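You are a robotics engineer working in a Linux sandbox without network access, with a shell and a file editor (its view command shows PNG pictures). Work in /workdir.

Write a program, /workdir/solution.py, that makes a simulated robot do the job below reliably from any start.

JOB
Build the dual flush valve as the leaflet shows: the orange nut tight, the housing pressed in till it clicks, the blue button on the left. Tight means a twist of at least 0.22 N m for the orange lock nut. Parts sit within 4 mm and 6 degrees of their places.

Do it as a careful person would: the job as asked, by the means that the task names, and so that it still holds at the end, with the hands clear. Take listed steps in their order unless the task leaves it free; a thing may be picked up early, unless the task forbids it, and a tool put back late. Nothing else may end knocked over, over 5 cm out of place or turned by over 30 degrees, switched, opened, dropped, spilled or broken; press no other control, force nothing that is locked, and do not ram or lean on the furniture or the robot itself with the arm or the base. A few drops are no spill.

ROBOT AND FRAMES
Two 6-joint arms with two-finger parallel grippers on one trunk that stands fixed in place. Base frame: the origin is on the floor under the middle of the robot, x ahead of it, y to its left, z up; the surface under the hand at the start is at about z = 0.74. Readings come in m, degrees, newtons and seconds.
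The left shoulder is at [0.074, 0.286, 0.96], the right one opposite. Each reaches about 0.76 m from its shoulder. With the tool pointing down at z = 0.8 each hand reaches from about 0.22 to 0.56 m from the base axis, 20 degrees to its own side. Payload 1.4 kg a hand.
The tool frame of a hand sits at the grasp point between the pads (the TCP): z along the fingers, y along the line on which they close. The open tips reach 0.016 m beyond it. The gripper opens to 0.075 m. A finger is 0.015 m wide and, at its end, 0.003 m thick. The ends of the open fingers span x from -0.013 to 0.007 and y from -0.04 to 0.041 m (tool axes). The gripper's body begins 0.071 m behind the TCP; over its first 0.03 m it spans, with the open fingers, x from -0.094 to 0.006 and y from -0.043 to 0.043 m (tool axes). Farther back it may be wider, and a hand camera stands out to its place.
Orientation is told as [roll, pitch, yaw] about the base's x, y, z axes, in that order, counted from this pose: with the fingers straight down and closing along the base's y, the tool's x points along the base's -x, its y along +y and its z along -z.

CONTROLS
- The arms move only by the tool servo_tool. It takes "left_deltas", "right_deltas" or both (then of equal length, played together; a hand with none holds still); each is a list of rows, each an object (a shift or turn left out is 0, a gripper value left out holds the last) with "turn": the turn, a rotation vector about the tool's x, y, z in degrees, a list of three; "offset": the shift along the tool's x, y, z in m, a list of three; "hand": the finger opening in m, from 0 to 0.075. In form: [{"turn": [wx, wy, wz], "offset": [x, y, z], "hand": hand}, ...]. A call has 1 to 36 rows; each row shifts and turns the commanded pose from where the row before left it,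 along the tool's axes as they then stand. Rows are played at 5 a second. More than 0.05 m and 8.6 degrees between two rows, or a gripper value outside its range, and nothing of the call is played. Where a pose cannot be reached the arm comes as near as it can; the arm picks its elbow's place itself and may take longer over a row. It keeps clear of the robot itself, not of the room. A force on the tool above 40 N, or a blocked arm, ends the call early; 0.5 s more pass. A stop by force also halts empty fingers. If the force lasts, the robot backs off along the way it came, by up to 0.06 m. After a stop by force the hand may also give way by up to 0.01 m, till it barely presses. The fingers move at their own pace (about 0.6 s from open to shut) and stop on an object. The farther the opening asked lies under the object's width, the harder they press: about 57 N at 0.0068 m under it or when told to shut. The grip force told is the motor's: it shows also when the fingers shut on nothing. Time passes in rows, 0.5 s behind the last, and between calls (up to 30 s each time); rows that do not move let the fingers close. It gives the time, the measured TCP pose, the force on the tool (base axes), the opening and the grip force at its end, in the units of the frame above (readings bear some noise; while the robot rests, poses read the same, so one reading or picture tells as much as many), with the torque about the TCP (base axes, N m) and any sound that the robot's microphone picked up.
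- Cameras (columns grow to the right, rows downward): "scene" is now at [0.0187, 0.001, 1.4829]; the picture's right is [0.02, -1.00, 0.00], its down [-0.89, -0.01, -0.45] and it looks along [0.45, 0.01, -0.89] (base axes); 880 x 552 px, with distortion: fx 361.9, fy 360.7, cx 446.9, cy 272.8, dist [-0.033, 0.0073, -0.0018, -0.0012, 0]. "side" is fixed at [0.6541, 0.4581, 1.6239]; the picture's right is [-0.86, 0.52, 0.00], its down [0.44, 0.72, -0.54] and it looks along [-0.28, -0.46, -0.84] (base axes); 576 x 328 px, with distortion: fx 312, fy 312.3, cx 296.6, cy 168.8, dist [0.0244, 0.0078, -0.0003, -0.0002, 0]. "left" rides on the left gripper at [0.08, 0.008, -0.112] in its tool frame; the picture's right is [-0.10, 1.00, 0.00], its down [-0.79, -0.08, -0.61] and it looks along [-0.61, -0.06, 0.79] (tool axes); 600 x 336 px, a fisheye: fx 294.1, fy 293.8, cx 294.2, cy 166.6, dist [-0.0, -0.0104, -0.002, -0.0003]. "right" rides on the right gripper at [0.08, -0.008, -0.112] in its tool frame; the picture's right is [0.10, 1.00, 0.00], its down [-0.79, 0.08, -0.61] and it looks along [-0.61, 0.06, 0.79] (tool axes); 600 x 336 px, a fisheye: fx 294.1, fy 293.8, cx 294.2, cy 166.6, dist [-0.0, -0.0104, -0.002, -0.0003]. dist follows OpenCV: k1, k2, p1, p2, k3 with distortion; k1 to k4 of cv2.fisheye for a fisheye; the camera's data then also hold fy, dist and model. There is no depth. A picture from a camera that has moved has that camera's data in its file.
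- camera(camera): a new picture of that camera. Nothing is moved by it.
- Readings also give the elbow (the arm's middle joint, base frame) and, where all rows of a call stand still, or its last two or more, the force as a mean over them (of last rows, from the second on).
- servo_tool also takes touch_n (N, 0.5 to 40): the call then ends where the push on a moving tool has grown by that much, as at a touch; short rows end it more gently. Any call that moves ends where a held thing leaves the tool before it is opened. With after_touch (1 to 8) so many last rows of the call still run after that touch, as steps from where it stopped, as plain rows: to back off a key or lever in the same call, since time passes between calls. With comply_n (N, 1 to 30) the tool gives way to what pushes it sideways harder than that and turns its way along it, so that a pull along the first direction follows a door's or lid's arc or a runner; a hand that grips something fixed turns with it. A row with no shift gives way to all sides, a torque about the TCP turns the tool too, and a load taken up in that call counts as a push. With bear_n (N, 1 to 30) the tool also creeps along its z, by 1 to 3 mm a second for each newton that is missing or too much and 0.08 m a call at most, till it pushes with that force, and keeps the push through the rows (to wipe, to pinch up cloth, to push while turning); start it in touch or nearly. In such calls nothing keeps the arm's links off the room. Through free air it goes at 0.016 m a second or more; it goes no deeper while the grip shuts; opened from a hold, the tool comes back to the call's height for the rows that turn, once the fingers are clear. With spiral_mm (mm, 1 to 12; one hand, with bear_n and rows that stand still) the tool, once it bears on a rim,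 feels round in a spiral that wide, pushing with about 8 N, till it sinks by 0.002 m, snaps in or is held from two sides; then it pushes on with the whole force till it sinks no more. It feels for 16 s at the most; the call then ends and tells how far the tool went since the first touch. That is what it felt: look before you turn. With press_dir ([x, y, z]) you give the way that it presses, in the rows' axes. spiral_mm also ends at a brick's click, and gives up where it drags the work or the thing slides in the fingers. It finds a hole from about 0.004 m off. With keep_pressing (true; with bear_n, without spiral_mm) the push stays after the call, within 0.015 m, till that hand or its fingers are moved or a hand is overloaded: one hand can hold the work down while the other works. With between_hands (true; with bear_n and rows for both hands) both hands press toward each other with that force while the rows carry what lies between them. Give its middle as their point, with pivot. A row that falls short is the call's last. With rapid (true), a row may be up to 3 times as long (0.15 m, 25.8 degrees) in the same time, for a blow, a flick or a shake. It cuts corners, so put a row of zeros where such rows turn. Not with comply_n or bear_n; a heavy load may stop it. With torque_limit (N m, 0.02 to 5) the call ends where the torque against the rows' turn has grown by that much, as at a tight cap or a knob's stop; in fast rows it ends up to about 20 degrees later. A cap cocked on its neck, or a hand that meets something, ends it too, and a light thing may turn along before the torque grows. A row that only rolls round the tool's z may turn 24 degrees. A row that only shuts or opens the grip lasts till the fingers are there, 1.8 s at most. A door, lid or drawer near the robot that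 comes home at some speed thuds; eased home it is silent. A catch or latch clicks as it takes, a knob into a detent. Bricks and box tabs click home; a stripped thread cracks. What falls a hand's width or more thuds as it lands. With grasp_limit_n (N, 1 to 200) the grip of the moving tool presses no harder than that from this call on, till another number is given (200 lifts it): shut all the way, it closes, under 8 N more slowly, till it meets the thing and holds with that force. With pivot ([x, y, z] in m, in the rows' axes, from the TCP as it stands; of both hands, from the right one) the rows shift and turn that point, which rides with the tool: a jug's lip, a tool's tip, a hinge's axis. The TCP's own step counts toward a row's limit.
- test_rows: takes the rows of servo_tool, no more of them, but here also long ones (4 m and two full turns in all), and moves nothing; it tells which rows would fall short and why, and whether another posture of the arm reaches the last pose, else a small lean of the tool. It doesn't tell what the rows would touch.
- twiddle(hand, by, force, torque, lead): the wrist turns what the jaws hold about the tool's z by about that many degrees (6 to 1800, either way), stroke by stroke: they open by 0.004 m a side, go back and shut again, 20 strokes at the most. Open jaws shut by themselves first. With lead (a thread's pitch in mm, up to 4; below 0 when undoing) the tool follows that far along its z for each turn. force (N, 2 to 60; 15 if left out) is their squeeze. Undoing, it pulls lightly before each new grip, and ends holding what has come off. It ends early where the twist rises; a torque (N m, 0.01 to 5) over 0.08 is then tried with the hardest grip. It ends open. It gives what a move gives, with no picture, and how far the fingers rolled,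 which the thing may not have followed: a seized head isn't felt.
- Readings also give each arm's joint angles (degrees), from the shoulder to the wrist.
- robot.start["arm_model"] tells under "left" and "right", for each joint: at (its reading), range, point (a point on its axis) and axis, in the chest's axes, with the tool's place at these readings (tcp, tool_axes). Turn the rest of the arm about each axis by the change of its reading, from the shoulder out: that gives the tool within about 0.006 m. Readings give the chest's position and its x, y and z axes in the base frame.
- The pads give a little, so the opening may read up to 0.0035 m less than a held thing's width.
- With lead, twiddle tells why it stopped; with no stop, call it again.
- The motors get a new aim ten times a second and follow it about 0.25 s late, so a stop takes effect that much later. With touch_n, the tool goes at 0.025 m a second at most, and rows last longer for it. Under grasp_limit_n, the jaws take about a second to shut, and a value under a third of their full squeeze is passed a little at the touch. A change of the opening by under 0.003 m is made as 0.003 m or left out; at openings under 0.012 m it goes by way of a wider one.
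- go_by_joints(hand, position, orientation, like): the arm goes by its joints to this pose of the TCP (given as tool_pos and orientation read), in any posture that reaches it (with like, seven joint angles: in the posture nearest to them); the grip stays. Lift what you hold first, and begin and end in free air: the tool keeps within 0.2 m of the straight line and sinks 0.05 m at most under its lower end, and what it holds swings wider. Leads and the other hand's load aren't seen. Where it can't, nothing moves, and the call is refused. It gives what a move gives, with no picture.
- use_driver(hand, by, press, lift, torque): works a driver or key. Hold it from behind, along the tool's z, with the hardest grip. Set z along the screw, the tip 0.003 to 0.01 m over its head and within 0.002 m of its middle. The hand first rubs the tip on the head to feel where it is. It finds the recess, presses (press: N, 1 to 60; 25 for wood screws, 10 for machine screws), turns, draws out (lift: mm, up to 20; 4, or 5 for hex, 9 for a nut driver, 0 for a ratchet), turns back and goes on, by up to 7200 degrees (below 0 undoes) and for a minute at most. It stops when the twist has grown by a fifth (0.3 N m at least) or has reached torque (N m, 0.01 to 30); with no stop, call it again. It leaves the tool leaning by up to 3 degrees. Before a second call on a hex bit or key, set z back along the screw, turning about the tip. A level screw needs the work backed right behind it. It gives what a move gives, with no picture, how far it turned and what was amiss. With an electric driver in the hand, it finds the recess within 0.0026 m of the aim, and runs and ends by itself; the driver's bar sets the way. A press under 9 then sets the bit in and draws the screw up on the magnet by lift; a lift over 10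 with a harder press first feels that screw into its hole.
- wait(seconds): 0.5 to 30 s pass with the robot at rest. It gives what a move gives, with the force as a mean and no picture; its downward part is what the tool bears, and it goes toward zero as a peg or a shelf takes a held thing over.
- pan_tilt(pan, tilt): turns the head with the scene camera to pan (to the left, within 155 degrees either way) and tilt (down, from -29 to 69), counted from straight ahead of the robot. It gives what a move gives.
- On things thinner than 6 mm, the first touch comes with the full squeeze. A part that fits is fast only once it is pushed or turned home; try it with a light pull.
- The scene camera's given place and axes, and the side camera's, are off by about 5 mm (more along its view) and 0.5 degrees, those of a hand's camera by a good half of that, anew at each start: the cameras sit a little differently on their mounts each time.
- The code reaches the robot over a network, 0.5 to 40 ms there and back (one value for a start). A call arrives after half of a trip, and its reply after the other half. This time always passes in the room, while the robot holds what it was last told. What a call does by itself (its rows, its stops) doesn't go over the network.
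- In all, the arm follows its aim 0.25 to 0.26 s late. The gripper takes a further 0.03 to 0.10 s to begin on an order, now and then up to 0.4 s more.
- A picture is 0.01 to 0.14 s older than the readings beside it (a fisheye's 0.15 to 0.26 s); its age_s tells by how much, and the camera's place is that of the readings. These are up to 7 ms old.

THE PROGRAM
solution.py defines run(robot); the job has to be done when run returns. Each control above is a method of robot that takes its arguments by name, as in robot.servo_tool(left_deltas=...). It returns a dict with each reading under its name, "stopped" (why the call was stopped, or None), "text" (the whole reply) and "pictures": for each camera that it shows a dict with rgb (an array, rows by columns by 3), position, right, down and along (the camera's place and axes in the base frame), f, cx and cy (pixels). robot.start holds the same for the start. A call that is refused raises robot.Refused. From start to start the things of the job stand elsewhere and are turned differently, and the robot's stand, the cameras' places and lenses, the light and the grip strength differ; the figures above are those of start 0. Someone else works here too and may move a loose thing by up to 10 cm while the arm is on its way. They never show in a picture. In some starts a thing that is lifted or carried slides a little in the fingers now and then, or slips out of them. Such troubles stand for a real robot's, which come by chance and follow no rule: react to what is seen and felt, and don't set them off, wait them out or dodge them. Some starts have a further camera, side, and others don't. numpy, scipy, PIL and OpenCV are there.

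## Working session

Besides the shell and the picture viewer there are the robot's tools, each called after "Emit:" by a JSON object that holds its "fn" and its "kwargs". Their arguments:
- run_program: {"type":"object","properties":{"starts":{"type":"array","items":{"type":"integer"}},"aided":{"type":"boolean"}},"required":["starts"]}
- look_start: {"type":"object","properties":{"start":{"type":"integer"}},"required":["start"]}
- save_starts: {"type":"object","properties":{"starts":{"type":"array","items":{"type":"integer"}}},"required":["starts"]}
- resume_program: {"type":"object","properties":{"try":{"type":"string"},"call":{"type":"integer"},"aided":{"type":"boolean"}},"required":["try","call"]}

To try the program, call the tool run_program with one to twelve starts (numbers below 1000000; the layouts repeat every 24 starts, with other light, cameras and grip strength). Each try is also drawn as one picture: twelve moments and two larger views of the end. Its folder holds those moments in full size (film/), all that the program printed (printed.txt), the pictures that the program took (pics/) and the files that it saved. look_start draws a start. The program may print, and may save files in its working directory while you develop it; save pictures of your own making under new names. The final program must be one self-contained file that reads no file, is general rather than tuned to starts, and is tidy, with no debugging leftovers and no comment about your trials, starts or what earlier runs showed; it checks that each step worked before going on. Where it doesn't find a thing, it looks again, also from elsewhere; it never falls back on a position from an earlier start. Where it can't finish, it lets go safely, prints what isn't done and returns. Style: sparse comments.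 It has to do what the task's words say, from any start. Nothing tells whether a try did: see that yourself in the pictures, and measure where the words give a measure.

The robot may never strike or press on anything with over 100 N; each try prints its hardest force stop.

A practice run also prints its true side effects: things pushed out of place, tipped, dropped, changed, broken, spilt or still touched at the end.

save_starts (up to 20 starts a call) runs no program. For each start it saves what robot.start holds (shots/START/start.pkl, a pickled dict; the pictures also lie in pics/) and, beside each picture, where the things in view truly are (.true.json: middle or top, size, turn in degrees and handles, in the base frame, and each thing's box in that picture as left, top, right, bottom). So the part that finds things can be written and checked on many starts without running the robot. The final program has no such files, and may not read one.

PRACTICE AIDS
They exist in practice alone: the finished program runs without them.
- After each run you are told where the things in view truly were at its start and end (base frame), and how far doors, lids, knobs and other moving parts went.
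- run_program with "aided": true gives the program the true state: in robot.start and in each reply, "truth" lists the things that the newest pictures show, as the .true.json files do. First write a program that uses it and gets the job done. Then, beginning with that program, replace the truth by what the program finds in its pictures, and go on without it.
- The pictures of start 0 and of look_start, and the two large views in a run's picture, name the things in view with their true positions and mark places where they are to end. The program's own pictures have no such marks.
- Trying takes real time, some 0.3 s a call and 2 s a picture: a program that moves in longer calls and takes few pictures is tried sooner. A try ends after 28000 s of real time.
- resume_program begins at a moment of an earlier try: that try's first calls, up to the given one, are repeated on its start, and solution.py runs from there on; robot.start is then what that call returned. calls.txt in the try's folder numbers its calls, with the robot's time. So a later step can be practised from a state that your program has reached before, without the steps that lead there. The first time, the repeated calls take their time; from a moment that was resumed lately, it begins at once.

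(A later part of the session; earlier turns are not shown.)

Emit:
{"fn": "run_program", "kwargs": {"starts": [5,7,17,0,13,3,11,18], "aided": true}}

```text
start 5: the program ran to its end; ended at 3340 s after 1992 calls; force stops 0; side effects: none; picture: runs/021_start5/film.png
truly, at the start (base frame, m): red valve seal middle [0.584, 0.286, 0.756], turned 20.0 degrees; overflow tube middle [0.3, 0.218, 0.789], turned 177.0 degrees; green valve float middle [0.318, 0.349, 0.759], turned 29.0 degrees; blue valve float middle [0.389, 0.451, 0.764], turned 173.0 degrees; float cage middle [0.566, 0.115, 0.79], turned -116.0 degrees; bridge leg middle [0.525, -0.11, 0.817], turned -90.0 degrees; bridge leg middle [0.525, -0.17, 0.817], turned -90.0 degrees; valve bridge middle [0.582, -0.215, 0.754], turned -77.0 degrees; blue push button middle [0.488, 0.003, 0.773], turned 159.0 degrees; green push button middle [0.506, -0.06, 0.773], turned 88.0 degrees; orange lock nut middle [0.395, 0.273, 0.758], turned -2.0 degrees; button housing middle [0.276, -0.097, 0.752], turned -96.0 degrees; flush valve outlet middle [0.46, 0.13, 0.784], turned -90.0 degrees; black work board middle [0.44, 0.13, 0.757], turned -90.0 degrees
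truly, at the end (base frame, m): red valve seal middle [0.46, 0.131, 0.787], turned 6.0 degrees; overflow tube middle [0.459, 0.131, 0.835], turned 163.0 degrees; green valve float middle [0.458, 0.131, 0.811], turned -17.0 degrees; blue valve float middle [0.458, 0.131, 0.836], turned 126.0 degrees; float cage middle [0.459, 0.131, 0.826], turned -130.0 degrees; bridge leg middle [0.454, 0.176, 0.836], turned -56.0 degrees; bridge leg middle [0.46, 0.086, 0.836], turned -56.0 degrees; valve bridge middle [0.312, 0.049, 0.754], turned 90.0 degrees; blue push button middle [0.313, 0.064, 0.773], turned 180.0 degrees; green push button middle [0.313, 0.036, 0.773], turned 1.0 degrees; orange lock nut middle [0.459, 0.131, 0.782], turned -24.0 degrees; button housing middle [0.312, 0.049, 0.764], turned -89.0 degrees; flush valve outlet middle [0.459, 0.131, 0.784], turned -89.0 degrees; black work board middle [0.441, 0.13, 0.757], turned -90.0 degrees
The nut is tight: 0.62 N m beyond the idle twist.
The button housing: it does not go home.
The button housing: it cannot be set in as it is held.
The button housing: it cannot be set in as it is held.
The button housing: it does not go in.
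The button housing: it cannot be set in as it is held.
The button housing: it does not go home.
The button housing: it does not go home.
The blue button: it is not in its place.
The green button: it is not in its place.
The green button: the way is out of reach.
The green button: the fingers missed it.
The green button: the fingers missed it.
The green button: the fingers missed it.
The green button: the fingers missed it.
The green button: the fingers missed it.
The button housing: it cannot be set in as it is held.
The button housing: it is not where it was.
The button housing: it is not where it was.
The button housing: it is not where it was.
The button housing: it is not where it was.
Stopped: the button housing could not be finished. Not done: centring of the top.

start 7: the program ran to its end; ended at 2471 s after 1025 calls; force stops 0; side effects: none; picture: runs/021_start7/film.png
truly, at the start (base frame, m): red valve seal middle [0.461, 0.44, 0.756], turned 55.0 degrees; overflow tube middle [0.379, 0.109, 0.789], turned 137.0 degrees; green valve float middle [0.466, 0.254, 0.759], turned 168.0 degrees; blue valve float middle [0.398, 0.469, 0.764], turned 50.0 degrees; float cage middle [0.572, 0.433, 0.79], turned -102.0 degrees; bridge leg middle [0.575, -0.11, 0.817], turned -90.0 degrees; bridge leg middle [0.575, -0.17, 0.817], turned -90.0 degrees; valve bridge middle [0.565, -0.268, 0.753], turned 117.0 degrees; blue push button middle [0.621, 0.024, 0.773], turned -113.0 degrees; green push button middle [0.489, -0.018, 0.773], turned 141.0 degrees; orange lock nut middle [0.389, 0.357, 0.758], turned -83.0 degrees; button housing middle [0.363, -0.116, 0.761], turned -22.0 degrees; flush valve outlet middle [0.51, 0.13, 0.784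], turned -90.0 degrees; black work board middle [0.49, 0.13, 0.757], turned -90.0 degrees
truly, at the end (base frame, m): red valve seal middle [0.511, 0.13, 0.787], turned 14.0 degrees; overflow tube middle [0.511, 0.13, 0.835], turned 152.0 degrees; green valve float middle [0.51, 0.13, 0.811], turned 152.0 degrees; blue valve float middle [0.51, 0.13, 0.836], turned 14.0 degrees; float cage middle [0.51, 0.129, 0.826], turned -133.0 degrees; bridge leg middle [0.511, 0.175, 0.836], turned -74.0 degrees; bridge leg middle [0.51, 0.085, 0.836], turned -60.0 degrees; valve bridge middle [0.565, -0.269, 0.753], turned 117.0 degrees; blue push button middle [0.621, 0.024, 0.773], turned -113.0 degrees; green push button middle [0.489, -0.018, 0.773], turned 141.0 degrees; orange lock nut middle [0.51, 0.13, 0.782], turned -120.0 degrees; button housing middle [0.363, -0.116, 0.761], turned -23.0 degrees; flush valve outlet middle [0.51, 0.13, 0.784], turned -90.0 degrees; black work board middle [0.49, 0.13, 0.757], turned -90.0 degrees
The nut is tight: 0.43 N m beyond the idle twist.
The bridge: it is not where it was.
The bridge: it is not where it was.
The bridge: it is not where it was.
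The bridge: it is not where it was.
The bridge: it is not where it was.
The bridge: it is not where it was.
The bridge: it is not where it was.
The bridge: it is not where it was.
The bridge: it is not where it was.
Stopped: the bridge could not be finished. Not done: bridge, button housing, blue button, green button.

start 17: the program ran to its end; ended at 599 s after 339 calls; force stops 1, the hardest at 40 N; side effects: none; picture: runs/021_start17/film.png
truly, at the start (base frame, m): red valve seal middle [0.407, -0.153, 0.756], turned 3.0 degrees; overflow tube middle [0.475, 0.372, 0.752], turned 168.0 degrees; green valve float middle [0.467, 0.08, 0.759], turned 55.0 degrees; blue valve float middle [0.404, 0.284, 0.764], turned 57.0 degrees; float cage middle [0.317, 0.09, 0.786], turned 122.0 degrees; bridge leg middle [0.575, -0.31, 0.817], turned -90.0 degrees; bridge leg middle [0.575, -0.37, 0.817], turned -90.0 degrees; valve bridge middle [0.366, -0.019, 0.754], turned 108.0 degrees; blue push button middle [0.544, -0.173, 0.773], turned -160.0 degrees; green push button middle [0.633, -0.311, 0.773], turned -164.0 degrees; orange lock nut middle [0.482, 0.254, 0.758], turned -104.0 degrees; button housing middle [0.355, -0.272, 0.761], turned 12.0 degrees; black work board middle [0.49, -0.07, 0.757], turned -90.0 degrees; flush valve outlet middle [0.51, -0.07, 0.784], turned -90.0 degrees
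truly, at the end (base frame, m): red valve seal middle [0.51, -0.07, 0.788], turned 9.0 degrees; overflow tube middle [0.475, 0.372, 0.752], turned 168.0 degrees; green valve float middle [0.467, 0.08, 0.759], turned 55.0 degrees; blue valve float middle [0.404, 0.284, 0.764], turned 57.0 degrees; float cage middle [0.317, 0.089, 0.786], turned 122.0 degrees; bridge leg middle [0.575, -0.31, 0.817], turned -90.0 degrees; bridge leg middle [0.575, -0.37, 0.817], turned -90.0 degrees; valve bridge middle [0.366, -0.019, 0.754], turned 108.0 degrees; blue push button middle [0.544, -0.173, 0.773], turned -160.0 degrees; green push button middle [0.633, -0.311, 0.773], turned -164.0 degrees; orange lock nut middle [0.482, 0.254, 0.758], turned -104.0 degrees; button housing middle [0.355, -0.272, 0.761], turned 12.0 degrees; black work board middle [0.49, -0.07, 0.757], turned -90.0 degrees; flush valve outlet middle [0.51, -0.07, 0.784], turned -90.0 degrees
The red seal: the way is out of reach.
The red seal: it does not go in.
The red seal: the way is out of reach.
The red seal: the right arm was held up: stopped in row 3 (right hand): the force on the tool passed its limit at 40 N (the readings are from after the stop); the commanded pose is now the measured one.
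The overflow tube: the left arm was held up: stopped in row 34 (left hand): the arm was blocked; the commanded pose is now the measured one.
The overflow tube: the left arm was held up: stopped in row 4 (left hand): the arm was blocked; the commanded pose is now the measured one.
The overflow tube: the left arm was held up: stopped in row 4 (left hand): the arm was blocked; the commanded pose is now the measured one.
The overflow tube: the left arm was held up: stopped in row 4 (left hand): the arm was blocked; the commanded pose is now the measured one.
The overflow tube: the left arm was held up: stopped in row 5 (left hand): the arm was blocked (forearm on something outside); the commanded pose is now the measured one.
The overflow tube: the left arm was held up: no room.
The overflow tube: the left arm was held up: no room.
The overflow tube: the left arm was held up: no room.
The overflow tube: the left arm was held up: no room.
Stopped: the overflow tube could not be finished. Not done: overflow tube, green float, blue float, cage, orange nut, left leg, right leg, bridge, button housing, blue button, green button.

start 0: the program ran to its end; ended at 2153 s after 1190 calls; force stops 0; side effects: none; picture: runs/021_start0/film.png
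truly, at the start (base frame, m): red valve seal middle [0.522, 0.217, 0.756], turned -24.0 degrees; overflow tube middle [0.288, -0.088, 0.789], turned -33.0 degrees; green valve float middle [0.549, 0.305, 0.756], turned -117.0 degrees; blue valve float middle [0.285, 0.018, 0.764], turned -11.0 degrees; float cage middle [0.465, 0.117, 0.79], turned 109.0 degrees; bridge leg middle [0.475, -0.26, 0.817], turned -90.0 degrees; bridge leg middle [0.475, -0.32, 0.817], turned -90.0 degrees; valve bridge middle [0.315, -0.318, 0.754], turned 38.0 degrees; blue push button middle [0.504, -0.145, 0.773], turned -117.0 degrees; green push button middle [0.554, -0.257, 0.764], turned 40.0 degrees; orange lock nut middle [0.395, 0.221, 0.758], turned 107.0 degrees; button housing middle [0.336, -0.212, 0.761], turned 22.0 degrees; flush valve outlet middle [0.41, -0.02, 0.784], turned -90.0 degrees; black work board middle [0.39, -0.02, 0.757], turned -90.0 degrees; valve leaflet middle [0.71, -0.051, 0.873], turned -97.0 degrees
truly, at the end (base frame, m): red valve seal middle [0.409, -0.02, 0.787], turned 143.0 degrees; overflow tube middle [0.41, -0.021, 0.835], turned -17.0 degrees; green valve float middle [0.409, -0.02, 0.811], turned -150.0 degrees; blue valve float middle [0.409, -0.02, 0.836], turned -13.0 degrees; float cage middle [0.41, -0.021, 0.826], turned 90.0 degrees; bridge leg middle [0.409, 0.025, 0.836], turned -55.0 degrees; bridge leg middle [0.41, -0.065, 0.836], turned -56.0 degrees; valve bridge middle [0.409, -0.021, 0.896], turned 92.0 degrees; blue push button middle [0.408, -0.007, 0.903], turned -177.0 degrees; green push button middle [0.41, -0.035, 0.903], turned 94.0 degrees; orange lock nut middle [0.41, -0.02, 0.782], turned 72.0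 degrees; button housing middle [0.409, -0.021, 0.905], turned 93.0 degrees; flush valve outlet middle [0.41, -0.02, 0.784], turned -90.0 degrees; black work board middle [0.39, -0.02, 0.757], turned -90.0 degrees
The red seal: it cannot be made out in the fingers.
The red seal: it cannot be made out in the fingers.
The red seal: it does not go home.
The nut is tight: 0.44 N m beyond the idle twist.
The button housing: it does not go home.
The valve is built.

start 13: the program ran to its end; ended at 1620 s after 832 calls; force stops 1, the hardest at 40 N; side effects: none; picture: runs/021_start13/film.png
truly, at the start (base frame, m): red valve seal middle [0.31, 0.117, 0.756], turned 79.0 degrees; overflow tube middle [0.244, 0.327, 0.789], turned -145.0 degrees; green valve float middle [0.394, 0.405, 0.759], turned -93.0 degrees; blue valve float middle [0.429, 0.224, 0.764], turned 49.0 degrees; float cage middle [0.267, 0.198, 0.79], turned -40.0 degrees; bridge leg middle [0.475, -0.21, 0.817], turned -90.0 degrees; bridge leg middle [0.475, -0.27, 0.817], turned -90.0 degrees; valve bridge middle [0.358, -0.177, 0.754], turned -54.0 degrees; blue push button middle [0.407, -0.078, 0.773], turned -114.0 degrees; green push button middle [0.471, -0.175, 0.773], turned -36.0 degrees; orange lock nut middle [0.46, 0.425, 0.758], turned -13.0 degrees; button housing middle [0.223, -0.163, 0.754], turned -104.0 degrees; flush valve outlet middle [0.41, 0.03, 0.784], turned -90.0 degrees; black work board middle [0.39, 0.03, 0.757], turned -90.0 degrees; valve leaflet middle [0.672, 0.071, 0.873], turned -85.0 degrees
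truly, at the end (base frame, m): red valve seal middle [0.411, 0.032, 0.787], turned 66.0 degrees; overflow tube middle [0.412, 0.032, 0.835], turned 164.0 degrees; green valve float middle [0.412, 0.033, 0.811], turned -157.0 degrees; blue valve float middle [0.412, 0.033, 0.836], turned 17.0 degrees; float cage middle [0.411, 0.033, 0.826], turned -70.0 degrees; bridge leg middle [0.412, 0.077, 0.836], turned -59.0 degrees; bridge leg middle [0.412, -0.013, 0.836], turned -46.0 degrees; valve bridge middle [0.412, 0.033, 0.895], turned -90.0 degrees; blue push button middle [0.408, -0.077, 0.773], turned -113.0 degrees; green push button middle [0.472, -0.174, 0.773], turned -36.0 degrees; orange lock nut middle [0.412, 0.033, 0.782], turned -96.0 degrees; button housing middle [0.227, -0.164, 0.752], turned -101.0 degrees; flush valve outlet middle [0.412, 0.033, 0.784], turned -90.0 degrees; black work board middle [0.391, 0.031, 0.757], turned -90.0 degrees
The orange nut: the right arm was held up: stopped in row 22 (right hand): the force on the tool passed its limit at 40 N (the readings are from after the stop); the commanded pose is now the measured one.
The orange nut: the right arm was held up: stopped in row 4 (right hand): the arm was blocked (hand on something outside); the commanded pose is now the measured one.
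The nut is tight: 0.45 N m beyond the idle twist.
The button housing: there is no way to grip it.
The button housing: the left arm was held up: no room.
The button housing: the left arm was held up: no room.
The button housing: the left arm was held up: no room.
The button housing: the left arm was held up: no room.
The button housing: the left arm was held up: no room.
The button housing: the left arm was held up: no room.
The button housing: the left arm was held up: no room.
The button housing: the left arm was held up: no room.
Stopped: the button housing could not be finished. Not done: button housing, blue button, green button.

start 3: the program ran to its end; ended at 1435 s after 572 calls; force stops 0; side effects: none; picture: runs/021_start3/film.png
truly, at the start (base frame, m): red valve seal middle [0.264, 0.146, 0.756], turned -44.0 degrees; overflow tube middle [0.519, -0.165, 0.789], turned 166.0 degrees; green valve float middle [0.226, 0.298, 0.755], turned 117.0 degrees; blue valve float middle [0.379, 0.113, 0.764], turned 129.0 degrees; float cage middle [0.326, 0.348, 0.79], turned -113.0 degrees; bridge leg middle [0.475, -0.26, 0.817], turned -90.0 degrees; bridge leg middle [0.475, -0.32, 0.817], turned -90.0 degrees; valve bridge middle [0.307, -0.302, 0.754], turned -164.0 degrees; blue push button middle [0.522, -0.099, 0.773], turned 140.0 degrees; green push button middle [0.413, -0.196, 0.773], turned 119.0 degrees; orange lock nut middle [0.382, 0.2, 0.758], turned -140.0 degrees; button housing middle [0.265, -0.125, 0.761], turned 50.0 degrees; flush valve outlet middle [0.41, -0.02, 0.784], turned -90.0 degrees; black work board middle [0.39, -0.02, 0.757], turned -90.0 degrees; valve leaflet middle [0.678, -0.077, 0.873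], turned -91.0 degrees
truly, at the end (base frame, m): red valve seal middle [0.41, -0.02, 0.787], turned 12.0 degrees; overflow tube middle [0.411, -0.02, 0.835], turned -166.0 degrees; green valve float middle [0.226, 0.298, 0.755], turned 117.0 degrees; blue valve float middle [0.379, 0.113, 0.764], turned 129.0 degrees; float cage middle [0.326, 0.348, 0.79], turned -113.0 degrees; bridge leg middle [0.475, -0.26, 0.817], turned -90.0 degrees; bridge leg middle [0.475, -0.32, 0.817], turned -90.0 degrees; valve bridge middle [0.307, -0.302, 0.754], turned -164.0 degrees; blue push button middle [0.522, -0.099, 0.773], turned 140.0 degrees; green push button middle [0.413, -0.196, 0.773], turned 119.0 degrees; orange lock nut middle [0.382, 0.2, 0.758], turned -140.0 degrees; button housing middle [0.265, -0.125, 0.761], turned 50.0 degrees; flush valve outlet middle [0.41, -0.02, 0.784], turned -90.0 degrees; black work board middle [0.39, -0.02, 0.757], turned -90.0 degrees
The red seal: the way is out of reach.
The green float: it is not where it was.
The green float: it is not where it was.
The green float: it is not where it was.
The green float: it is not where it was.
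The green float: it is not where it was.
The green float: it is not where it was.
The green float: it is not where it was.
The green float: it is not where it was.
The green float: it is not where it was.
Stopped: the green float could not be finished. Not done: green float, blue float, cage, orange nut, left leg, right leg, bridge, button housing, blue button, green button.

start 11: the program ran to its end; ended at 2441 s after 1231 calls; force stops 0; side effects: none; picture: runs/021_start11/film.png
truly, at the start (base frame, m): red valve seal middle [0.288, -0.012, 0.756], turned 167.0 degrees; overflow tube middle [0.555, 0.377, 0.78], turned -13.0 degrees; green valve float middle [0.247, 0.058, 0.759], turned -166.0 degrees; blue valve float middle [0.421, 0.234, 0.764], turned -64.0 degrees; float cage middle [0.292, 0.418, 0.79], turned 180.0 degrees; bridge leg middle [0.475, -0.16, 0.817], turned -90.0 degrees; bridge leg middle [0.475, -0.22, 0.817], turned -90.0 degrees; valve bridge middle [0.321, -0.208, 0.754], turned 18.0 degrees; blue push button middle [0.537, 0.012, 0.773], turned 167.0 degrees; green push button middle [0.424, -0.095, 0.773], turned 22.0 degrees; orange lock nut middle [0.426, 0.428, 0.758], turned -67.0 degrees; button housing middle [0.341, -0.103, 0.761], turned -4.0 degrees; flush valve outlet middle [0.41, 0.08, 0.784], turned -90.0 degrees; black work board middle [0.39, 0.08, 0.757], turned -90.0 degrees; valve leaflet middle [0.688, 0.024, 0.873], turned -91.0 degrees
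truly, at the end (base frame, m): red valve seal middle [0.409, 0.08, 0.787], turned -153.0 degrees; overflow tube middle [0.41, 0.08, 0.835], turned -55.0 degrees; green valve float middle [0.409, 0.08, 0.811], turned 159.0 degrees; blue valve float middle [0.41, 0.08, 0.836], turned -85.0 degrees; float cage middle [0.41, 0.081, 0.826], turned 123.0 degrees; bridge leg middle [0.41, 0.125, 0.836], turned -49.0 degrees; bridge leg middle [0.41, 0.035, 0.836], turned -57.0 degrees; valve bridge middle [0.409, 0.08, 0.895], turned 90.0 degrees; blue push button middle [0.409, 0.094, 0.903], turned 180.0 degrees; green push button middle [0.409, 0.066, 0.903], turned 91.0 degrees; orange lock nut middle [0.41, 0.08, 0.782], turned -118.0 degrees; button housing middle [0.409, 0.08, 0.905], turned 90.0 degrees; flush valve outlet middle [0.41, 0.08, 0.784], turned -90.0 degrees; black work board middle [0.39, 0.08, 0.757], turned -90.0 degrees
The red seal: it cannot be made out in the fingers.
The red seal: it cannot be made out in the fingers.
The red seal: it cannot be made out in the fingers.
The red seal: it cannot be made out in the fingers.
The red seal: it cannot be made out in the fingers.
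The nut is tight: 0.53 N m beyond the idle twist.
The blue button: it is not where it was.
The blue button: it is not where it was.
The blue button: it is not where it was.
The blue button: it is not where it was.
The valve is built.

start 18: the program ran to its end; ended at 2664 s after 1292 calls; force stops 0; side effects: none; picture: runs/021_start18/film.png
truly, at the start (base frame, m): red valve seal middle [0.476, 0.452, 0.756], turned -112.0 degrees; overflow tube middle [0.382, 0.293, 0.789], turned -56.0 degrees; green valve float middle [0.363, 0.121, 0.759], turned -154.0 degrees; blue valve float middle [0.349, 0.201, 0.764], turned 35.0 degrees; float cage middle [0.334, 0.395, 0.79], turned 26.0 degrees; bridge leg middle [0.525, -0.11, 0.817], turned -90.0 degrees; bridge leg middle [0.525, -0.17, 0.817], turned -90.0 degrees; valve bridge middle [0.537, -0.266, 0.753], turned 9.0 degrees; blue push button middle [0.525, -0.008, 0.773], turned 48.0 degrees; green push button middle [0.378, -0.025, 0.773], turned 57.0 degrees; orange lock nut middle [0.375, 0.483, 0.758], turned -7.0 degrees; button housing middle [0.31, -0.096, 0.761], turned 162.0 degrees; flush valve outlet middle [0.46, 0.13, 0.784], turned -90.0 degrees; black work board middle [0.44, 0.13, 0.757], turned -90.0 degrees; valve leaflet middle [0.743, 0.095, 0.873], turned -94.0 degrees
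truly, at the end (base frame, m): red valve seal middle [0.46, 0.13, 0.787], turned -165.0 degrees; overflow tube middle [0.46, 0.129, 0.835], turned -87.0 degrees; green valve float middle [0.46, 0.129, 0.811], turned -157.0 degrees; blue valve float middle [0.46, 0.129, 0.836], turned 21.0 degrees; float cage middle [0.46, 0.13, 0.826], turned -18.0 degrees; bridge leg middle [0.46, 0.175, 0.836], turned -56.0 degrees; bridge leg middle [0.461, 0.085, 0.836], turned -56.0 degrees; valve bridge middle [0.46, 0.129, 0.896], turned 91.0 degrees; blue push button middle [0.525, -0.008, 0.773], turned 48.0 degrees; green push button middle [0.378, -0.025, 0.773], turned 57.0 degrees; orange lock nut middle [0.46, 0.13, 0.782], turned -74.0 degrees; button housing middle [0.46, 0.129, 0.906], turned -89.0 degrees; flush valve outlet middle [0.46, 0.13, 0.784], turned -90.0 degrees; black work board middle [0.44, 0.13, 0.757], turned -90.0 degrees
The red seal: it cannot be made out in the fingers.
The red seal: it cannot be made out in the fingers.
The nut is tight: 0.48 N m beyond the idle twist.
The blue button: it is not where it was.
The blue button: it is not where it was.
The blue button: it is not where it was.
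The blue button: it is not where it was.
The blue button: it is not where it was.
The blue button: it is not where it was.
The blue button: it is not where it was.
The blue button: it is not where it was.
The blue button: it is not where it was.
Stopped: the blue button could not be finished. Not done: blue button, green button.
```

```bash
cd /workdir
head -40 /tmp/top.txt | cut -c1-110; for s in 5 7 17 0 13 3 11 18; do tail -1 runs/021_start$s/log.txt; done; grep DONE runs/021_start11/log.txt | cut -c1-220
```

```text
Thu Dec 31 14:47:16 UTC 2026
MiB Mem :   3984.7 total,   2039.7 free,   1771.6 used,    397.5 buff/cache     
MiB Swap:      0.0 total,      0.0 free,      0.0 used.   2213.2 avail Mem 

  PID USER      PR  NI    VIRT    RES    SHR S  %CPU  %MEM     TIME+ COMMAND
 6393 agent     20   0  607412 227672  52468 R  33.6   5.6   0:32.24 python3.13
 6399 agent     20   0  608252 227556  52428 R  28.8   5.6   0:35.22 python3.13
 6407 agent     20   0  606988 226764  52484 R  28.8   5.6   0:22.80 python3.13
 6421 agent     20   0  601600 221372  52552 R  28.8   5.4   0:22.93 python3.13
 6432 agent     20   0  604348 224336  52528 R  28.8   5.5   0:24.27 python3.13
 6375 agent     20   0  607460 227396  52448 R  24.0   5.6   0:36.95 python3.13
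 6424 agent     20   0  605912 225836  52472 R  24.0   5.5   0:22.42 python3.13
    1 root      10 -10   75668  21356  10044 S   0.0   0.5   1:23.78 process_a+
    2 root      20   0       0      0      0 S   0.0   0.0   0:00.00 kthreadd
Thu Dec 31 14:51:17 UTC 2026
MiB Mem :   3984.7 total,   1981.5 free,   1785.3 used,    443.9 buff/cache     
MiB Swap:      0.0 total,      0.0 free,      0.0 used.   2199.5 avail Mem 

  PID USER      PR  NI    VIRT    RES    SHR S  %CPU  %MEM     TIME+ COMMAND
 5671 root      20   0       0      0      0 I   5.0   0.0   0:04.88 kdamond.0
 6391 agent     20   0   19680  16032   8784 S   5.0   0.4   0:00.57 python3.13
 6399 agent     20   0  610300 232276  54704 S   5.0   5.7   1:05.01 python3.13
    1 root      10 -10   76520  22356  10044 S   0.0   0.5   1:25.14 process_a+
    2 root      20   0       0      0      0 S   0.0   0.0   0:00.00 kthreadd
    3 root      20   0       0      0      0 S   0.0   0.0   0:00.00 pool_work+
    4 root       0 -20       0      0      0 I   0.0   0.0   0:00.00 kworker/R+
    5 root       0 -20       0      0      0 I   0.0   0.0   0:00.00 kworker/R+
    6 root       0 -20       0      0      0 I   0.0   0.0   0:00.00 kworker/R+
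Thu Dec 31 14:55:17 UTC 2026
MiB Mem :   3984.7 total,   1971.5 free,   1818.2 used,    422.5 buff/cache     
MiB Swap:      0.0 total,      0.0 free,      0.0 used.   2166.5 avail Mem 

  PID USER      PR  NI    VIRT    RES    SHR S  %CPU  %MEM     TIME+ COMMAND
    1 root      10 -10   76564  22480  10044 S   5.0   0.6   1:26.59 process_a+
 6399 agent     20   0  610300 232304  54704 S   5.0   5.7   1:19.53 python3.13
 6404 agent     20   0   19388  15740   8744 S   5.0   0.4   0:01.08 python3.13
 6407 agent     20   0  615580 237368  54760 S   5.0   5.8   0:52.48 python3.13
    2 root      20   0       0      0      0 S   0.0   0.0   0:00.00 kthreadd
    3 root      20   0       0      0      0 S   0.0   0.0   0:00.00 pool_work+
    4 root       0 -20       0      0      0 I   0.0   0.0   0:00.00 kworker/R+
1992 3340s END real 7511s cpu 311
1025 2471s END real 4140s cpu 279
 339  598s END real 1126s cpu 95
1190 2153s END real 4945s cpu 184
 832 1620s END real 3711s cpu 156
 572 1435s END real 1607s cpu 105
1231 2441s END real 5006s cpu 195
1292 2664s END real 4877s cpu 190
 199  396s DONE red seal [-0.6 -0.  30.8  0.2 -0.3 29.6] off 0.6 true mid [ 0.  0. 39.] tilt 3 yaw -152.0 err [-0.6 -0.1 -0.8] cpu 54 real 643
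 256  486s DONE overflow tube [  0.2   0.   45.8   0.1  -0.  -44.9] off 0.4 true mid [ 0.  0. 86.] tilt 0 yaw -60.0 err [ 0.3 -0.  -0.2] cpu 61 real 835
 304  566s DONE green float [  0.2   0.5  51.5  -0.2  -0.1 -30. ] off 0.5 true mid [ 0.  1. 62.] tilt 0 yaw 163.0 err [ 0.2 -0.5 -0.5] cpu 69 real 997
 343  638s DONE blue float [ -0.6   0.   71.5   0.   -0.  -15.2] off 0.6 true mid [-1.  0. 87.] tilt 0 yaw -79.0 err [ 0.4  0.  -0.5] cpu 75 real 1140
 403  734s DONE cage [ -0.8  -0.1  35.5  -0.1   0.4 -60.1] off 1.0 true mid [-1.  0. 77.] tilt 0 yaw 120.0 err [ 0.1  0.2 -0.5] cpu 83 real 1339
 456  818s DONE orange nut [  0.5  -0.5  35.5  -0.4   0.2 -45.2] off 0.7 true mid [ 0.  0. 45.] tilt 0 yaw -111.0 err [ 0.5 -0.5 -0. ] cpu 94 real 1554
 752 1442s DONE left leg [-0.1 44.8 19.   0.  -0.4 45.2] off 0.8 true mid [ 0. 45. 87.] tilt 0 yaw -45.0 err [-0.1 -0.7 -0. ] cpu 113 real 3437
 796 1513s DONE right leg [ -0.2 -45.2  19.   -0.1   0.   30.1] off 0.4 true mid [ -1. -45.  87.] tilt 0 yaw -60.0 err [ 0.6 -0.2 -0. ] cpu 119 real 3570
 846 1598s DONE bridge [   0.5    0.6  141.     0.2   -0.  -179.3] off 0.8 true mid [  0.   1. 146.] tilt 0 yaw 90.0 err [ 0.5 -0.4  0.5] cpu 129 real 3761
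 902 1692s DONE button housing [ -0.1   0.4 144.   -0.    0.2 179.6] off 0.5 true mid [  0.   0. 156.] tilt 0 yaw 91.0 err [-0.1  0.4 -0. ] cpu 139 real 4030
1152 2321s DONE blue button [ -2.2  14.1 130.    2.2   0.    0.2] off 2.5 true mid [ -1.  14. 154.] tilt 0 yaw -179.0 err [-0.3  0.1 -0. ] cpu 182 real 4729
1228 2422s DONE green button [ -2.3 -11.3 130.    1.8  -2.3  90.4] off 2.4 true mid [ -1. -14. 154.] tilt 0 yaw 91.0 err [-0.5  1.7 -0. ] cpu 195 real 4991
1228 2422s DONE button housing [   0.1    0.7  143.8   -1.     1.5 -179.5] off 1.4 true mid [ -1.   0. 156.] tilt 0 yaw 90.0 err [ 0.9  1.  -0.2] cpu 195 real 4991
```

```bash
cd /workdir && for s in 3 7 11 18; do echo "== $s"; n=$(grep -n "not where" runs/021_start$s/log.txt | head -1 | cut -d: -f1); sed -n "$((n-14)),$((n+1))p" runs/021_start$s/log.txt | sed 's/  */ /g' | cut -c1-200; done; grep -A14 "search green float" runs/021_start3/log.txt | head -30 | sed 's/  */ /g' | cut -c1-170
```

```text
== 3
 178 321s LET_GO overflow tube 0.0592
 179 324s fingers right 38.0 -> 37.6 0.0
 180 327s glide right miss [-0.1 -1.1 0.8 0. 0.1 -0.2] F [-1. 0.4 -4.1] push 
 182 327s fit l B368/0.53 O429/0.65 r B122/0.86 O358/0.70 z 0.9 zp 0.2
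 182 327s overflow tube 406/0.58/0.58 [ 0.6 0.5 45.8 0.1 -0.1 30. ] true mid [ 1. 0. 86.] tilt 0 yaw -166.0 err [-0.3 0.4 -0.2]
 182 327s DONE overflow tube [ 0.6 0.5 45.8 0.1 -0.1 30. ] off 0.8 true mid [ 1. 0. 86.] tilt 0 yaw -166.0 err [-0.3 0.4 -0.2] cpu 44 real 622
 182 327s CHECKPOINT
 182 327s INSTALL green float 
 182 327s FETCH green float
 182 327s PICK green float right [[0.23 0.29 0.77] az 136 t 47] 0.0350
 185 340s wide green float 0.00
 185 340s fit r B0/0.00 O0/0.00 z 0.0 zp 0.0
 185 340s MISSING green float
 185 340s LOSE green float
 185 340s TROUBLE it is not where it was
 185 340s RECOVER green float 
== 7
 640 1250s fingers right 30.0 -> 30.1 0.1
 641 1253s glide right miss [-0.3 -0.6 -9.3 -0.7 0.8 -0. ] F [ 0.5 -0.4 -4.5] push 
 643 1253s wide right leg 0.46
 643 1253s fit l B359/0.44 O295/0.51 r B85/0.85 O85/0.54 z 1.1 zp 1.0
 643 1253s right leg 147/0.47/0.45 [ 0.2 -44.8 19.5 0.1 -0.1 30.3] true mid [ 0. -45. 87.] tilt 0 yaw -60.0 err [0.3 0. 0.5]
 643 1253s DONE right leg [ 0.2 -44.8 19. 0.1 -0.1 30.3] off 0.3 true mid [ 0. -45. 87.] tilt 0 yaw -60.0 err [ 0.3 0. -0. ] cpu 98 real 2917
 643 1253s CHECKPOINT
 643 1253s INSTALL bridge 
 643 1253s FETCH bridge
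 643 1253s PICK bridge right [[ 0.56 -0.26 0.77] az -63 t 53] 0.0320
 646 1265s wide bridge 0.00
 646 1265s fit r B0/0.00 O0/0.00 z 0.0 zp 0.0
 646 1265s MISSING bridge
 646 1265s LOSE bridge
 646 1265s TROUBLE it is not where it was
 646 1265s RECOVER bridge 
== 11
 899 1690s fingers left 77.4 -> 74.9 0.2
 900 1692s glide left miss [-0.4 1.6 -2.3 0.4 0.3 0.2] F [-8.2 5.3 -3.2] push 
 902 1692s wide button housing 0.39
 902 1692s fit l B393/0.56 O178/0.50 r B84/0.86 O0/0.00 z 1.8 zp 0.4
 902 1692s button housing 317/0.37/0.37 [ -0.1 0.4 143.9 -0. 0.2 179.6] true mid [ 0. 0. 156.] tilt 0 yaw 91.0 err [-0.1 0.4 -0.1]
 902 1692s DONE button housing [ -0.1 0.4 144. -0. 0.2 179.6] off 0.5 true mid [ 0. 0. 156.] tilt 0 yaw 91.0 err [-0.1 0.4 -0. ] cpu 139 real 4030
 902 1692s CHECKPOINT
 902 1692s INSTALL blue button 
 902 1692s FETCH blue button
 902 1692s PICK blue button right [[0.54 0.01 0.8 ] az 72 t 40] 0.0224
 905 1706s wide blue button 0.00
 905 1706s fit r B98/0.86 O119/0.48 z 0.5 zp 0.0
 905 1706s MISSING blue button
 905 1706s LOSE blue button
 905 1706s TROUBLE it is not where it was
 905 1706s RECOVER blue button 
== 18
 920 1647s fingers left 77.0 -> 75.0 0.0
 921 1650s glide left miss [-0.3 0.4 -0.5 -0. 0. -0. ] F [-10.2 4.7 -3.7] push 
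 923 1650s wide button housing 0.37
 923 1650s fit l B360/0.58 O146/0.45 r B84/0.80 O0/0.00 z 1.2 zp 1.1
 923 1650s button housing 314/0.37/0.37 [ 0. -0.7 144.3 -0.1 0.3 -179.7] true mid [ 0. -1. 157.] tilt 0 yaw -89.0 err [ 0. 0.4 -0.7]
 923 1650s DONE button housing [ 0. -0.7 144. -0.1 0.3 -179.7] off 0.7 true mid [ 0. -1. 157.] tilt 0 yaw -89.0 err [ 0. 0.4 -1. ] cpu 129 real 3871
 923 1650s CHECKPOINT
 923 1650s INSTALL blue button 
 923 1650s FETCH blue button
 923 1650s PICK blue button right [[ 0.52 -0.01 0.8 ] az 48 t 60] 0.0224
 926 1661s wide blue button 0.00
 926 1661s fit r B80/0.85 O52/0.59 z 1.5 zp 0.0
 926 1661s MISSING blue button
 926 1661s LOSE blue button
 926 1661s TROUBLE it is not where it was
 926 1661s RECOVER blue button 
 36 85s search green float 1 0.43 [-181. 319. -3.] 2s
 36 85s search orange nut 1 0.65 [-28. 221. 0.] 1s
 36 85s search red seal 1 0.66 [-146. 167. -0.] 2s
 36 85s search cage 1 0.45 [-85. 368. 0.] 5s
 36 85s search overflow tube 1 0.64 [ 109. -145. -1.] 5s
 36 85s search button housing 1 0.48 [-146. -104. -1.] 24s
 36 85s search bridge 1 0.76 [-103. -282. -1.] 33s
 36 85s red seal [-146.4 166.7 0. 0. 0. 0. ] true mid [-146. 166. 7.] tilt 0 yaw -44.0 err [-0.4 0.7 0.4]
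 36 85s overflow tube [ 109.4 -145.2 0. 0. 0. 0.1] true mid [ 109. -145. 40.] tilt 0 yaw 166.0 err [ 0.4 -0.2 -0. ]
 36 85s green float [-181.3 318.6 -3.2 -17.1 0. 0. ] true mid [-184. 318. 6.] tilt 18 yaw 117.0 err [-0.3 0.6 0.3]
 36 85s blue float [-30.8 133.6 0. 0. 0. 0. ] true mid [-31. 133. 15.] tilt 0 yaw 129.0 err [ 0.2 0.6 -0. ]
 36 85s cage [-85.4 368.1 0. 0. 0. 0. ] true mid [-84. 368. 41.] tilt 0 yaw -113.0 err [-1.4 0.1 -0. ]
 36 85s orange nut [-28.4 220.9 0. 0. 0. 0. ] true mid [-28. 220. 9.] tilt 0 yaw -140.0 err [-0.4 0.9 0.5]
 36 85s left leg [ 64.7 -240.6 0. 0. 0. 0. ] true mid [ 65. -240. 68.] tilt 0 yaw -90.0 err [-0.3 -0.6 0. ]
 36 85s right leg [ 65.7 -301.1 0. 0. 0. 0. ] true mid [ 65. -300. 68.] tilt 0 yaw -90.0 err [ 0.7 -1.1 0. ]
--
 230 462s search green float 1 0.39 [-182. 319. -3.] 2s
 230 462s red seal [-0.3 0.3 30.8 0. -0.2 45.5] true mid [ 0. 0. 38.] tilt 0 yaw 12.0 err [-0.3 0.3 0.2]
 230 462s overflow tube [ 0.6 0.5 45.8 0.1 -0.1 30. ] true mid [ 1. 0. 86.] tilt 0 yaw -166.0 err [-0.3 0.4 -0.2]
 230 462s green float [-181.7 318.8 -3.4 -17. -0.5 0.2] true mid [-184. 318. 6.] tilt 18 yaw 117.0 err [-0.7 0.7 0.1]
 230 462s blue float [-30.9 133.5 0. 0. 0. 0.1] true mid [-31. 133. 15.] tilt 0 yaw 129.0 err [ 0.1 0.5 -0. ]
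 230 462s cage [-85.6 368.1 0. 0. 0. 0. ] true mid [-84. 368. 41.] tilt 0 yaw -113.0 err [-1.6 0.1 -0. ]
 230 462s orange nut [-28.5 220.9 0. 0. 0. 0. ] true mid [-28. 220. 9.] tilt 0 yaw -140.0 err [-0.5 0.9 0.5]
 230 462s left leg [ 64.7 -240.6 0. 0. 0. 0. ] true mid [ 65. -240. 68.] tilt 0 yaw -90.0 err [-0.3 -0.6 0. ]
 230 462s right leg [ 65.7 -301.1 0. 0. 0. 0. ] true mid [ 65. -300. 68.] tilt 0 yaw -90.0 err [ 0.7 -1.1 0. ]
 230 462s bridge [-102.4 -282.4 0. 0. 0. 106.1] true mid [-103. -282. 5.] tilt 0 yaw -164.0 err [ 0.6 -0.4 0.5]
 230 462s button housing [-145.5 -104.5 0. 0. 0. 139.4] true mid [-145. -105. 12.] tilt 0 yaw 50.0 err [-0.5 0.5 -0. ]
 230 462s blue button [112.8 -78.9 0. 0. 0. 48.3] true mid [112. -79. 24.] tilt 0 yaw 140.0 err [ 0.8 0.1 -0. ]
 230 462s green button [ 4.4 -175.8 0. 0. 0. 28.1] true mid [ 3. -176. 24.] tilt 0 yaw 119.0 err [ 1.4 0.2 -0. ]
 230 462s FETCH green float
```

```bash
cd /workdir && awk '$1>=36 && $1<=200' runs/021_start11/log.txt | grep -v "search\|CHECKP" | awk '/FETCH/{f=1} f' | sed 's/  */ /g; s/\[ /[/g' | cut -c1-160 | head -120
```

```text
 36 88s FETCH red seal
 36 88s PICK red seal left [[0.29 -0.01 0.77] az -60 t 10] 0.0240
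 38 122s wide red seal 0.53
 38 122s fit l B294/0.50 O468/0.57 z 1.5 zp 0.2
 38 122s red seal 156/0.53/0.53 [-122.4 -92.1 0.1 0. 0. 0. ] true mid [-122. -92. 7.] tilt 0 yaw 167.0 err [-0.4 -0.1 0.5]
 39 126s glide left miss [-0.6 -0.8 0.9 -0.3 0. 0. ] F [0.5 0.5 2.8] push 
 40 126s wide red seal 0.38
 40 126s fit l B152/0.56 O447/0.55 z 0.7 zp 0.2
 40 126s red seal 142/0.39/0.38 [-122.4 -91.7 0.2 0. 0. 0. ] true mid [-122. -92. 7.] tilt 0 yaw 167.0 err [-0.4 0.3 0.6]
 41 129s glide left miss [-0.4 -0.8 0.6 -0. -0.1 0.1] F [0.9 0.1 2.8] push 
 42 129s wide red seal 0.33
 42 129s fit l B76/0.46 O379/0.55 z 0.5 zp 0.1
 42 129s red seal 138/0.34/0.33 [-122.7 -91.6 0.2 0. 0. 0. ] true mid [-122. -92. 7.] tilt 0 yaw 167.0 err [-0.7 0.4 0.6]
 48 137s settle 6 1.8 [0.3 -0.6 -1.8 -0.2 -0.4 0.4]
 49 140s fingers left 0.0 -> 20.1 3.8
 50 144s glide left miss [1.6 1.8 -4.6 0.5 0.3 0.2] [-120.9 -89.4 105.6 0.3 -0.5 0.2] F [-0.5 -0.7 -3.3] push 
 51 144s wide red seal 0.13
 51 144s fit l B307/0.46 O472/0.57 z 3.5 zp 0.0
 51 144s MISSING red seal
 51 144s TROUBLE it cannot be made out in the fingers
 51 144s RECOVER red seal 
 51 144s SET_ASIDE red seal
 52 147s glide left miss [-0.7 0.1 -3.6 0.4 0.3 -0.1] [-123. -89.5 135.9 0.7 -0.7 -0.1] F [-0.1 -0.3 -3.5] push 
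 54 150s wide red seal 0.16
 54 150s fit l B273/0.47 O310/0.60 z 1.6 zp 0.0
 54 150s MISSING red seal
 55 153s glide left miss [0.6 -1.1 1.7 -0.1 -0.1 0.2] [-129.2 -121.6 6.7 -0.1 0.1 0.4] F [0. 2.2 3.3] push 
 55 153s settle 0 0.8 [0.6 -1.1 1.7 -0.1 -0.1 0.2]
 55 153s DRIVE red seal -0.0020 
 56 154s glide left miss [1.2 -1.8 2.4 -0.2 -0.3 0. ] [-128.6 -122.3 5.5 -0.3 0.2 0.2] F [-0.1 0.3 4.4] push 0
 57 156s LET_GO red seal 0.0800
 58 158s fingers left 42.0 -> 41.9 0.1
 59 161s glide left miss [1.5 1.2 -3.4 0.2 0.2 0.2] F [-0.6 -1.1 -2.8] push 
 59 161s INSTALL red seal 
 59 161s FETCH red seal
 59 161s PICK red seal left [[0.28 -0.04 0.77] az -60 t 10] 0.0240
 61 163s wide red seal 0.55
 61 163s fit l B308/0.45 O350/0.57 z 2.1 zp 1.2
 61 163s red seal 156/0.54/0.54 [-126.1 -126.4 0.1 0. 0. 0.3] true mid [-126. -126. 7.] tilt 0 yaw 176.0 err [-0.1 -0.4 0.5]
 62 167s glide left miss [-1.8 -2. 2.1 -0.1 0.2 -0.2] F [0.6 -0.5 2.9] push 
 63 167s wide red seal 0.34
 63 167s fit l B244/0.40 O262/0.63 z 2.1 zp 0.4
 63 167s red seal 142/0.37/0.36 [-126.3 -125.9 0.3 0. 0. 0.3] true mid [-126. -126. 7.] tilt 0 yaw 176.0 err [-0.3 0.1 0.7]
 64 170s glide left miss [-0.5 0.1 1.2 -0.3 -0.1 0. ] F [-0.1 -0.3 2.9] push 
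 65 170s wide red seal 0.29
 65 170s fit l B147/0.41 O228/0.62 z 2.9 zp 0.3
 65 170s red seal 131/0.32/0.28 [-125.4 -125.4 0.4 0. 0. 0.3] true mid [-126. -126. 7.] tilt 0 yaw 176.0 err [0.6 0.6 0.8]
 71 178s settle 6 2.1 [-0.8 2.4 -1.7 0.8 -0.9 1.6]
 72 182s fingers left 0.0 -> 18.8 5.5
 73 185s glide left miss [0.8 1.1 -1.8 0.5 0.3 0.1] [-124. -123.6 108.5 0.3 -0.5 0.4] F [-0.1 -1.5 -4.1] push 
 74 185s wide red seal 0.20
 74 185s fit l B341/0.47 O357/0.58 z 2.2 zp 0.0
 74 185s MISSING red seal
 74 185s TROUBLE it cannot be made out in the fingers
 74 185s RECOVER red seal 
 74 185s SET_ASIDE red seal
 75 188s glide left miss [-0.5 0.9 -2. 0.2 0.1 0.1] [-125.9 -122. 140.5 0.6 -0.7 0.2] F [0. -0.8 -3.9] push 
 77 191s wide red seal 0.12
 77 191s fit l B270/0.45 O341/0.59 z 3.5 zp 0.0
 77 191s MISSING red seal
 78 194s glide left miss [-0.4 -0.7 -0.4 0.1 -0.1 0.1] [-130.1 -121.4 4.6 -0.1 -0.1 0.3] F [-0.5 1.2 2.3] push 
 78 194s settle 0 0.3 [-0.4 -0.7 -0.4 0.1 -0.1 0.1]
 78 194s DRIVE red seal -0.0020 
 79 195s glide left miss [-0.5 -0.1 0.2 -0. -0.1 -0.2] [-130.1 -120.8 1.3 -0.1 0. 0. ] F [1.1 -0.1 3. ] push 0
 80 196s glide left miss [-0.2 0.9 1.7 0.1 -0. -0.1] [-129.9 -119.7 -0.4 -0. -0.1 0.1] F [-0.1 0.7 4.5] push 0
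 81 198s glide left miss [-0.6 0.6 3.4 0.1 -0. -0.2] [-130.3 -120. -0.5 -0. -0.1 0. ] F [0.3 -0.1 6.2] push 0
 82 199s LET_GO red seal 0.0800
 83 202s fingers left 42.0 -> 41.9 0.2
 84 205s glide left miss [1. 0.6 -0. -0.1 -0. 0.2] F [0.2 -0.8 -3.4] push 
 84 205s INSTALL red seal 
 84 205s FETCH red seal
 84 205s PICK red seal left [[0.28 -0.04 0.77] az -60 t 10] 0.0240
 86 207s fit l B313/0.46 O357/0.58 z 2.3 zp 0.5
 86 207s red seal 156/0.55/0.55 [-129.6 -121.8 0.1 0. 0. 0.1] true mid [-130. -121. 7.] tilt 0 yaw 176.0 err [0.4 -0.8 0.5]
 87 211s glide left miss [-2.2 0.9 -2.2 0. 0.2 -0.2] F [0. 3. 2.5] push 
 88 211s wide red seal 0.37
 88 211s fit l B184/0.45 O285/0.60 z 2.0 zp 0.4
 88 211s red seal 141/0.37/0.35 [-130.1 -121. 0.2 -0. -0. 0.1] true mid [-130. -121. 7.] tilt 0 yaw 176.0 err [-0.1 0. 0.6]
 89 213s glide left miss [-0.5 -0.3 0.9 0.1 -0. 0.1] F [0.2 1. 2.3] push 
 90 213s wide red seal 0.29
 90 213s fit l B141/0.53 O250/0.61 z 0.3 zp 0.0
 90 213s red seal 137/0.31/0.29 [-130. -121. 0.3 -0. -0. 0.1] true mid [-130. -121. 7.] tilt 0 yaw 176.0 err [0. 0. 0.7]
 91 215s settle 1 0.4 [-0. -0.4 -0.2 0.1 -0. -0. ]
 92 218s fingers left 0.0 -> 19.8 4.3
 93 222s glide left miss [0.9 2.6 -1.8 0.4 0.1 0.2] [-129. -118.2 108.5 0.1 -0.4 0.4] F [-1.4 0. -4.3] push 
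 94 222s wide red seal 0.18
 94 222s fit l B339/0.46 O360/0.58 z 2.9 zp 0.0
 94 222s MISSING red seal
 94 222s TROUBLE it cannot be made out in the fingers
 94 222s RECOVER red seal 
 94 222s SET_ASIDE red seal
 95 225s glide left miss [-0.2 -0.4 -1.4 -0. -0. 0. ] [-130.5 -118.6 141.5 0.2 -0.3 0.2] F [0. -0.4 -3.3] push 
 97 228s wide red seal 0.13
 97 228s fit l B265/0.45 O306/0.60 z 2.7 zp 0.0
 97 228s MISSING red seal
 98 230s glide left miss [0. 0. 0.1 -0.1 -0.1 -0.1] [-129.7 -120.7 5.1 -0.1 0.1 0.1] F [0.9 0.6 3. ] push 
 98 230s settle 0 0.2 [0. 0. 0.1 -0.1 -0.1 -0.1]
 98 230s DRIVE red seal -0.0020 
 99 232s glide left miss [0.2 -0.7 1.1 -0.1 -0.1 0. ] [-129.5 -121.5 2.7 -0.1 0.1 0.2] F [0.5 0.1 1.7] push 0
 100 233s glide left miss [0.2 -0.7 1.5 -0.2 -0.2 -0.1] [-129.5 -121.4 0.8 -0.2 0.2 0.1] F [0.1 0.1 5.6] push 0
 101 234s glide left miss [0.2 -0.6 3.4 -0.2 -0.2 0. ] [-129.5 -121.4 0.7 -0.2 0.2 0.2] F [-0.2 1.2 5.2] push 0
 102 236s LET_GO red seal 0.0800
 103 238s fingers left 42.0 -> 41.9 0.0
 104 241s glide left miss [1. 1.6 -0.1 0.3 0.2 0.2] F [0.4 -1.4 -3.4] push 
 104 241s INSTALL red seal 
 104 241s FETCH red seal
 104 241s PICK red seal left [[0.28 -0.04 0.77] az -60 t 10] 0.0240
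 106 243s wide red seal 0.50
 106 243s fit l B318/0.48 O336/0.59 z 2.0 zp 0.2
 106 243s red seal 156/0.52/0.52 [-129.3 -122. 0.1 -0. -0. 0.2] true mid [-129. -121. 7.] tilt 0 yaw 176.0 err [-0.3 -1. 0.5]
 107 247s glide left miss [-2.1 1.7 -2.2 0.5 0.3 -0.1] F [-0.3 1.6 2.5] push 
 108 247s wide red seal 0.34
 108 247s fit l B182/0.47 O290/0.60 z 1.8 zp 0.4
 108 247s red seal 141/0.37/0.36 [-129.7 -121.6 0.3 -0. -0. 0.2] true mid [-129. -121. 7.] tilt 0 yaw 176.0 err [-0.7 -0.6 0.7]
 109 250s glide left miss [-0.2 0. 1.4 0.1 -0. -0. ] F [0.6 1.3 2.1] push 
 110 250s wide red seal 0.28
 110 250s fit l B142/0.51 O250/0.62 z 0.3 zp 0.2
 110 250s red seal 138/0.30/0.27 [-129.8 -121.3 0.4 -0. -0. 0.2] true mid [-129. -121. 7.] tilt 0 yaw 176.0 err [-0.8 -0.3 0.8]
 112 253s settle 2 0.9 [-0.6 0.9 -0.8 0.5 0.1 -0.4]
 113 257s fingers left 0.0 -> 19.8 3.9
```

```bash
cd /workdir && ls runs/021_start11/pics | head -50 | tr '\n' ' '; ls runs/021_start11/pics | wc -l; cat dev/mont.py; du -sh runs; df -h /workdir | tail -1
```

```text
000_left.json 000_left.png 000_right.json 000_right.png 000_scene.json 000_scene.png 000_side.json 000_side.png 006_left.json 006_left.png 008_left.json 008_left.png 011_right.json 011_right.png 013_right.json 013_right.png 016_left.json 016_left.png 019_left.json 019_left.png 021_left.json 021_left.png 024_left.json 024_left.png 026_left.json 026_left.png 029_left.json 029_left.png 033_right.json 033_right.png 036_right.json 036_right.png 038_right.json 038_right.png 041_right.json 041_right.png 044_right.json 044_right.png 047_right.json 047_right.png 052_left.json 052_left.png 054_left.json 054_left.png 057_left.json 057_left.png 068_left.json 068_left.png 071_left.json 071_left.png 766
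import sys,pickle,cv2,numpy as np
def load(run): return pickle.load(open(f'runs/{run}/data.pkl','rb'))
def mont(ims,n,out='view/a.png',sc=1):
    ims=[cv2.resize(i,None,fx=sc,fy=sc,interpolation=cv2.INTER_CUBIC) for i in ims] if sc!=1 else list(ims)
    H=max(i.shape[0] for i in ims);W=max(i.shape[1] for i in ims)
    ims=[cv2.copyMakeBorder(i,0,H-i.shape[0],0,W-i.shape[1],cv2.BORDER_CONSTANT) for i in ims]
    while len(ims)%n: ims.append(ims[0]*0)
    cv2.imwrite(out,np.vstack([np.hstack(ims[i:i+n]) for i in range(0,len(ims),n)])[...,::-1])
def grid(im,x0,y0,x1,y1,sc=3,gam=0.6,st=20):
    c=im[y0:y1,x0:x1]; c=(255*(c/255.)**gam).astype(np.uint8)
    c=cv2.resize(c,None,fx=sc,fy=sc,interpolation=cv2.INTER_CUBIC)
    for x in range(-(-x0//st)*st,x1,st):
        X=int((x-x0+.5)*sc); cv2.putText(c,str(x),(X-12,12),0,0.4,(0,255,255),1)
        for y in range(-(-y0//st)*st,y1,st): cv2.circle(c,(X,int((y-y0+.5)*sc)),1,(0,255,255),-1)
    for y in range(-(-y0//st)*st,y1,st): cv2.putText(c,str(y),(0,int((y-y0+.5)*sc)+4),0,0.4,(0,255,255),1)
    return c
1.6G	runs
/dev/vda        252G  3.6G   78G   5% /
```

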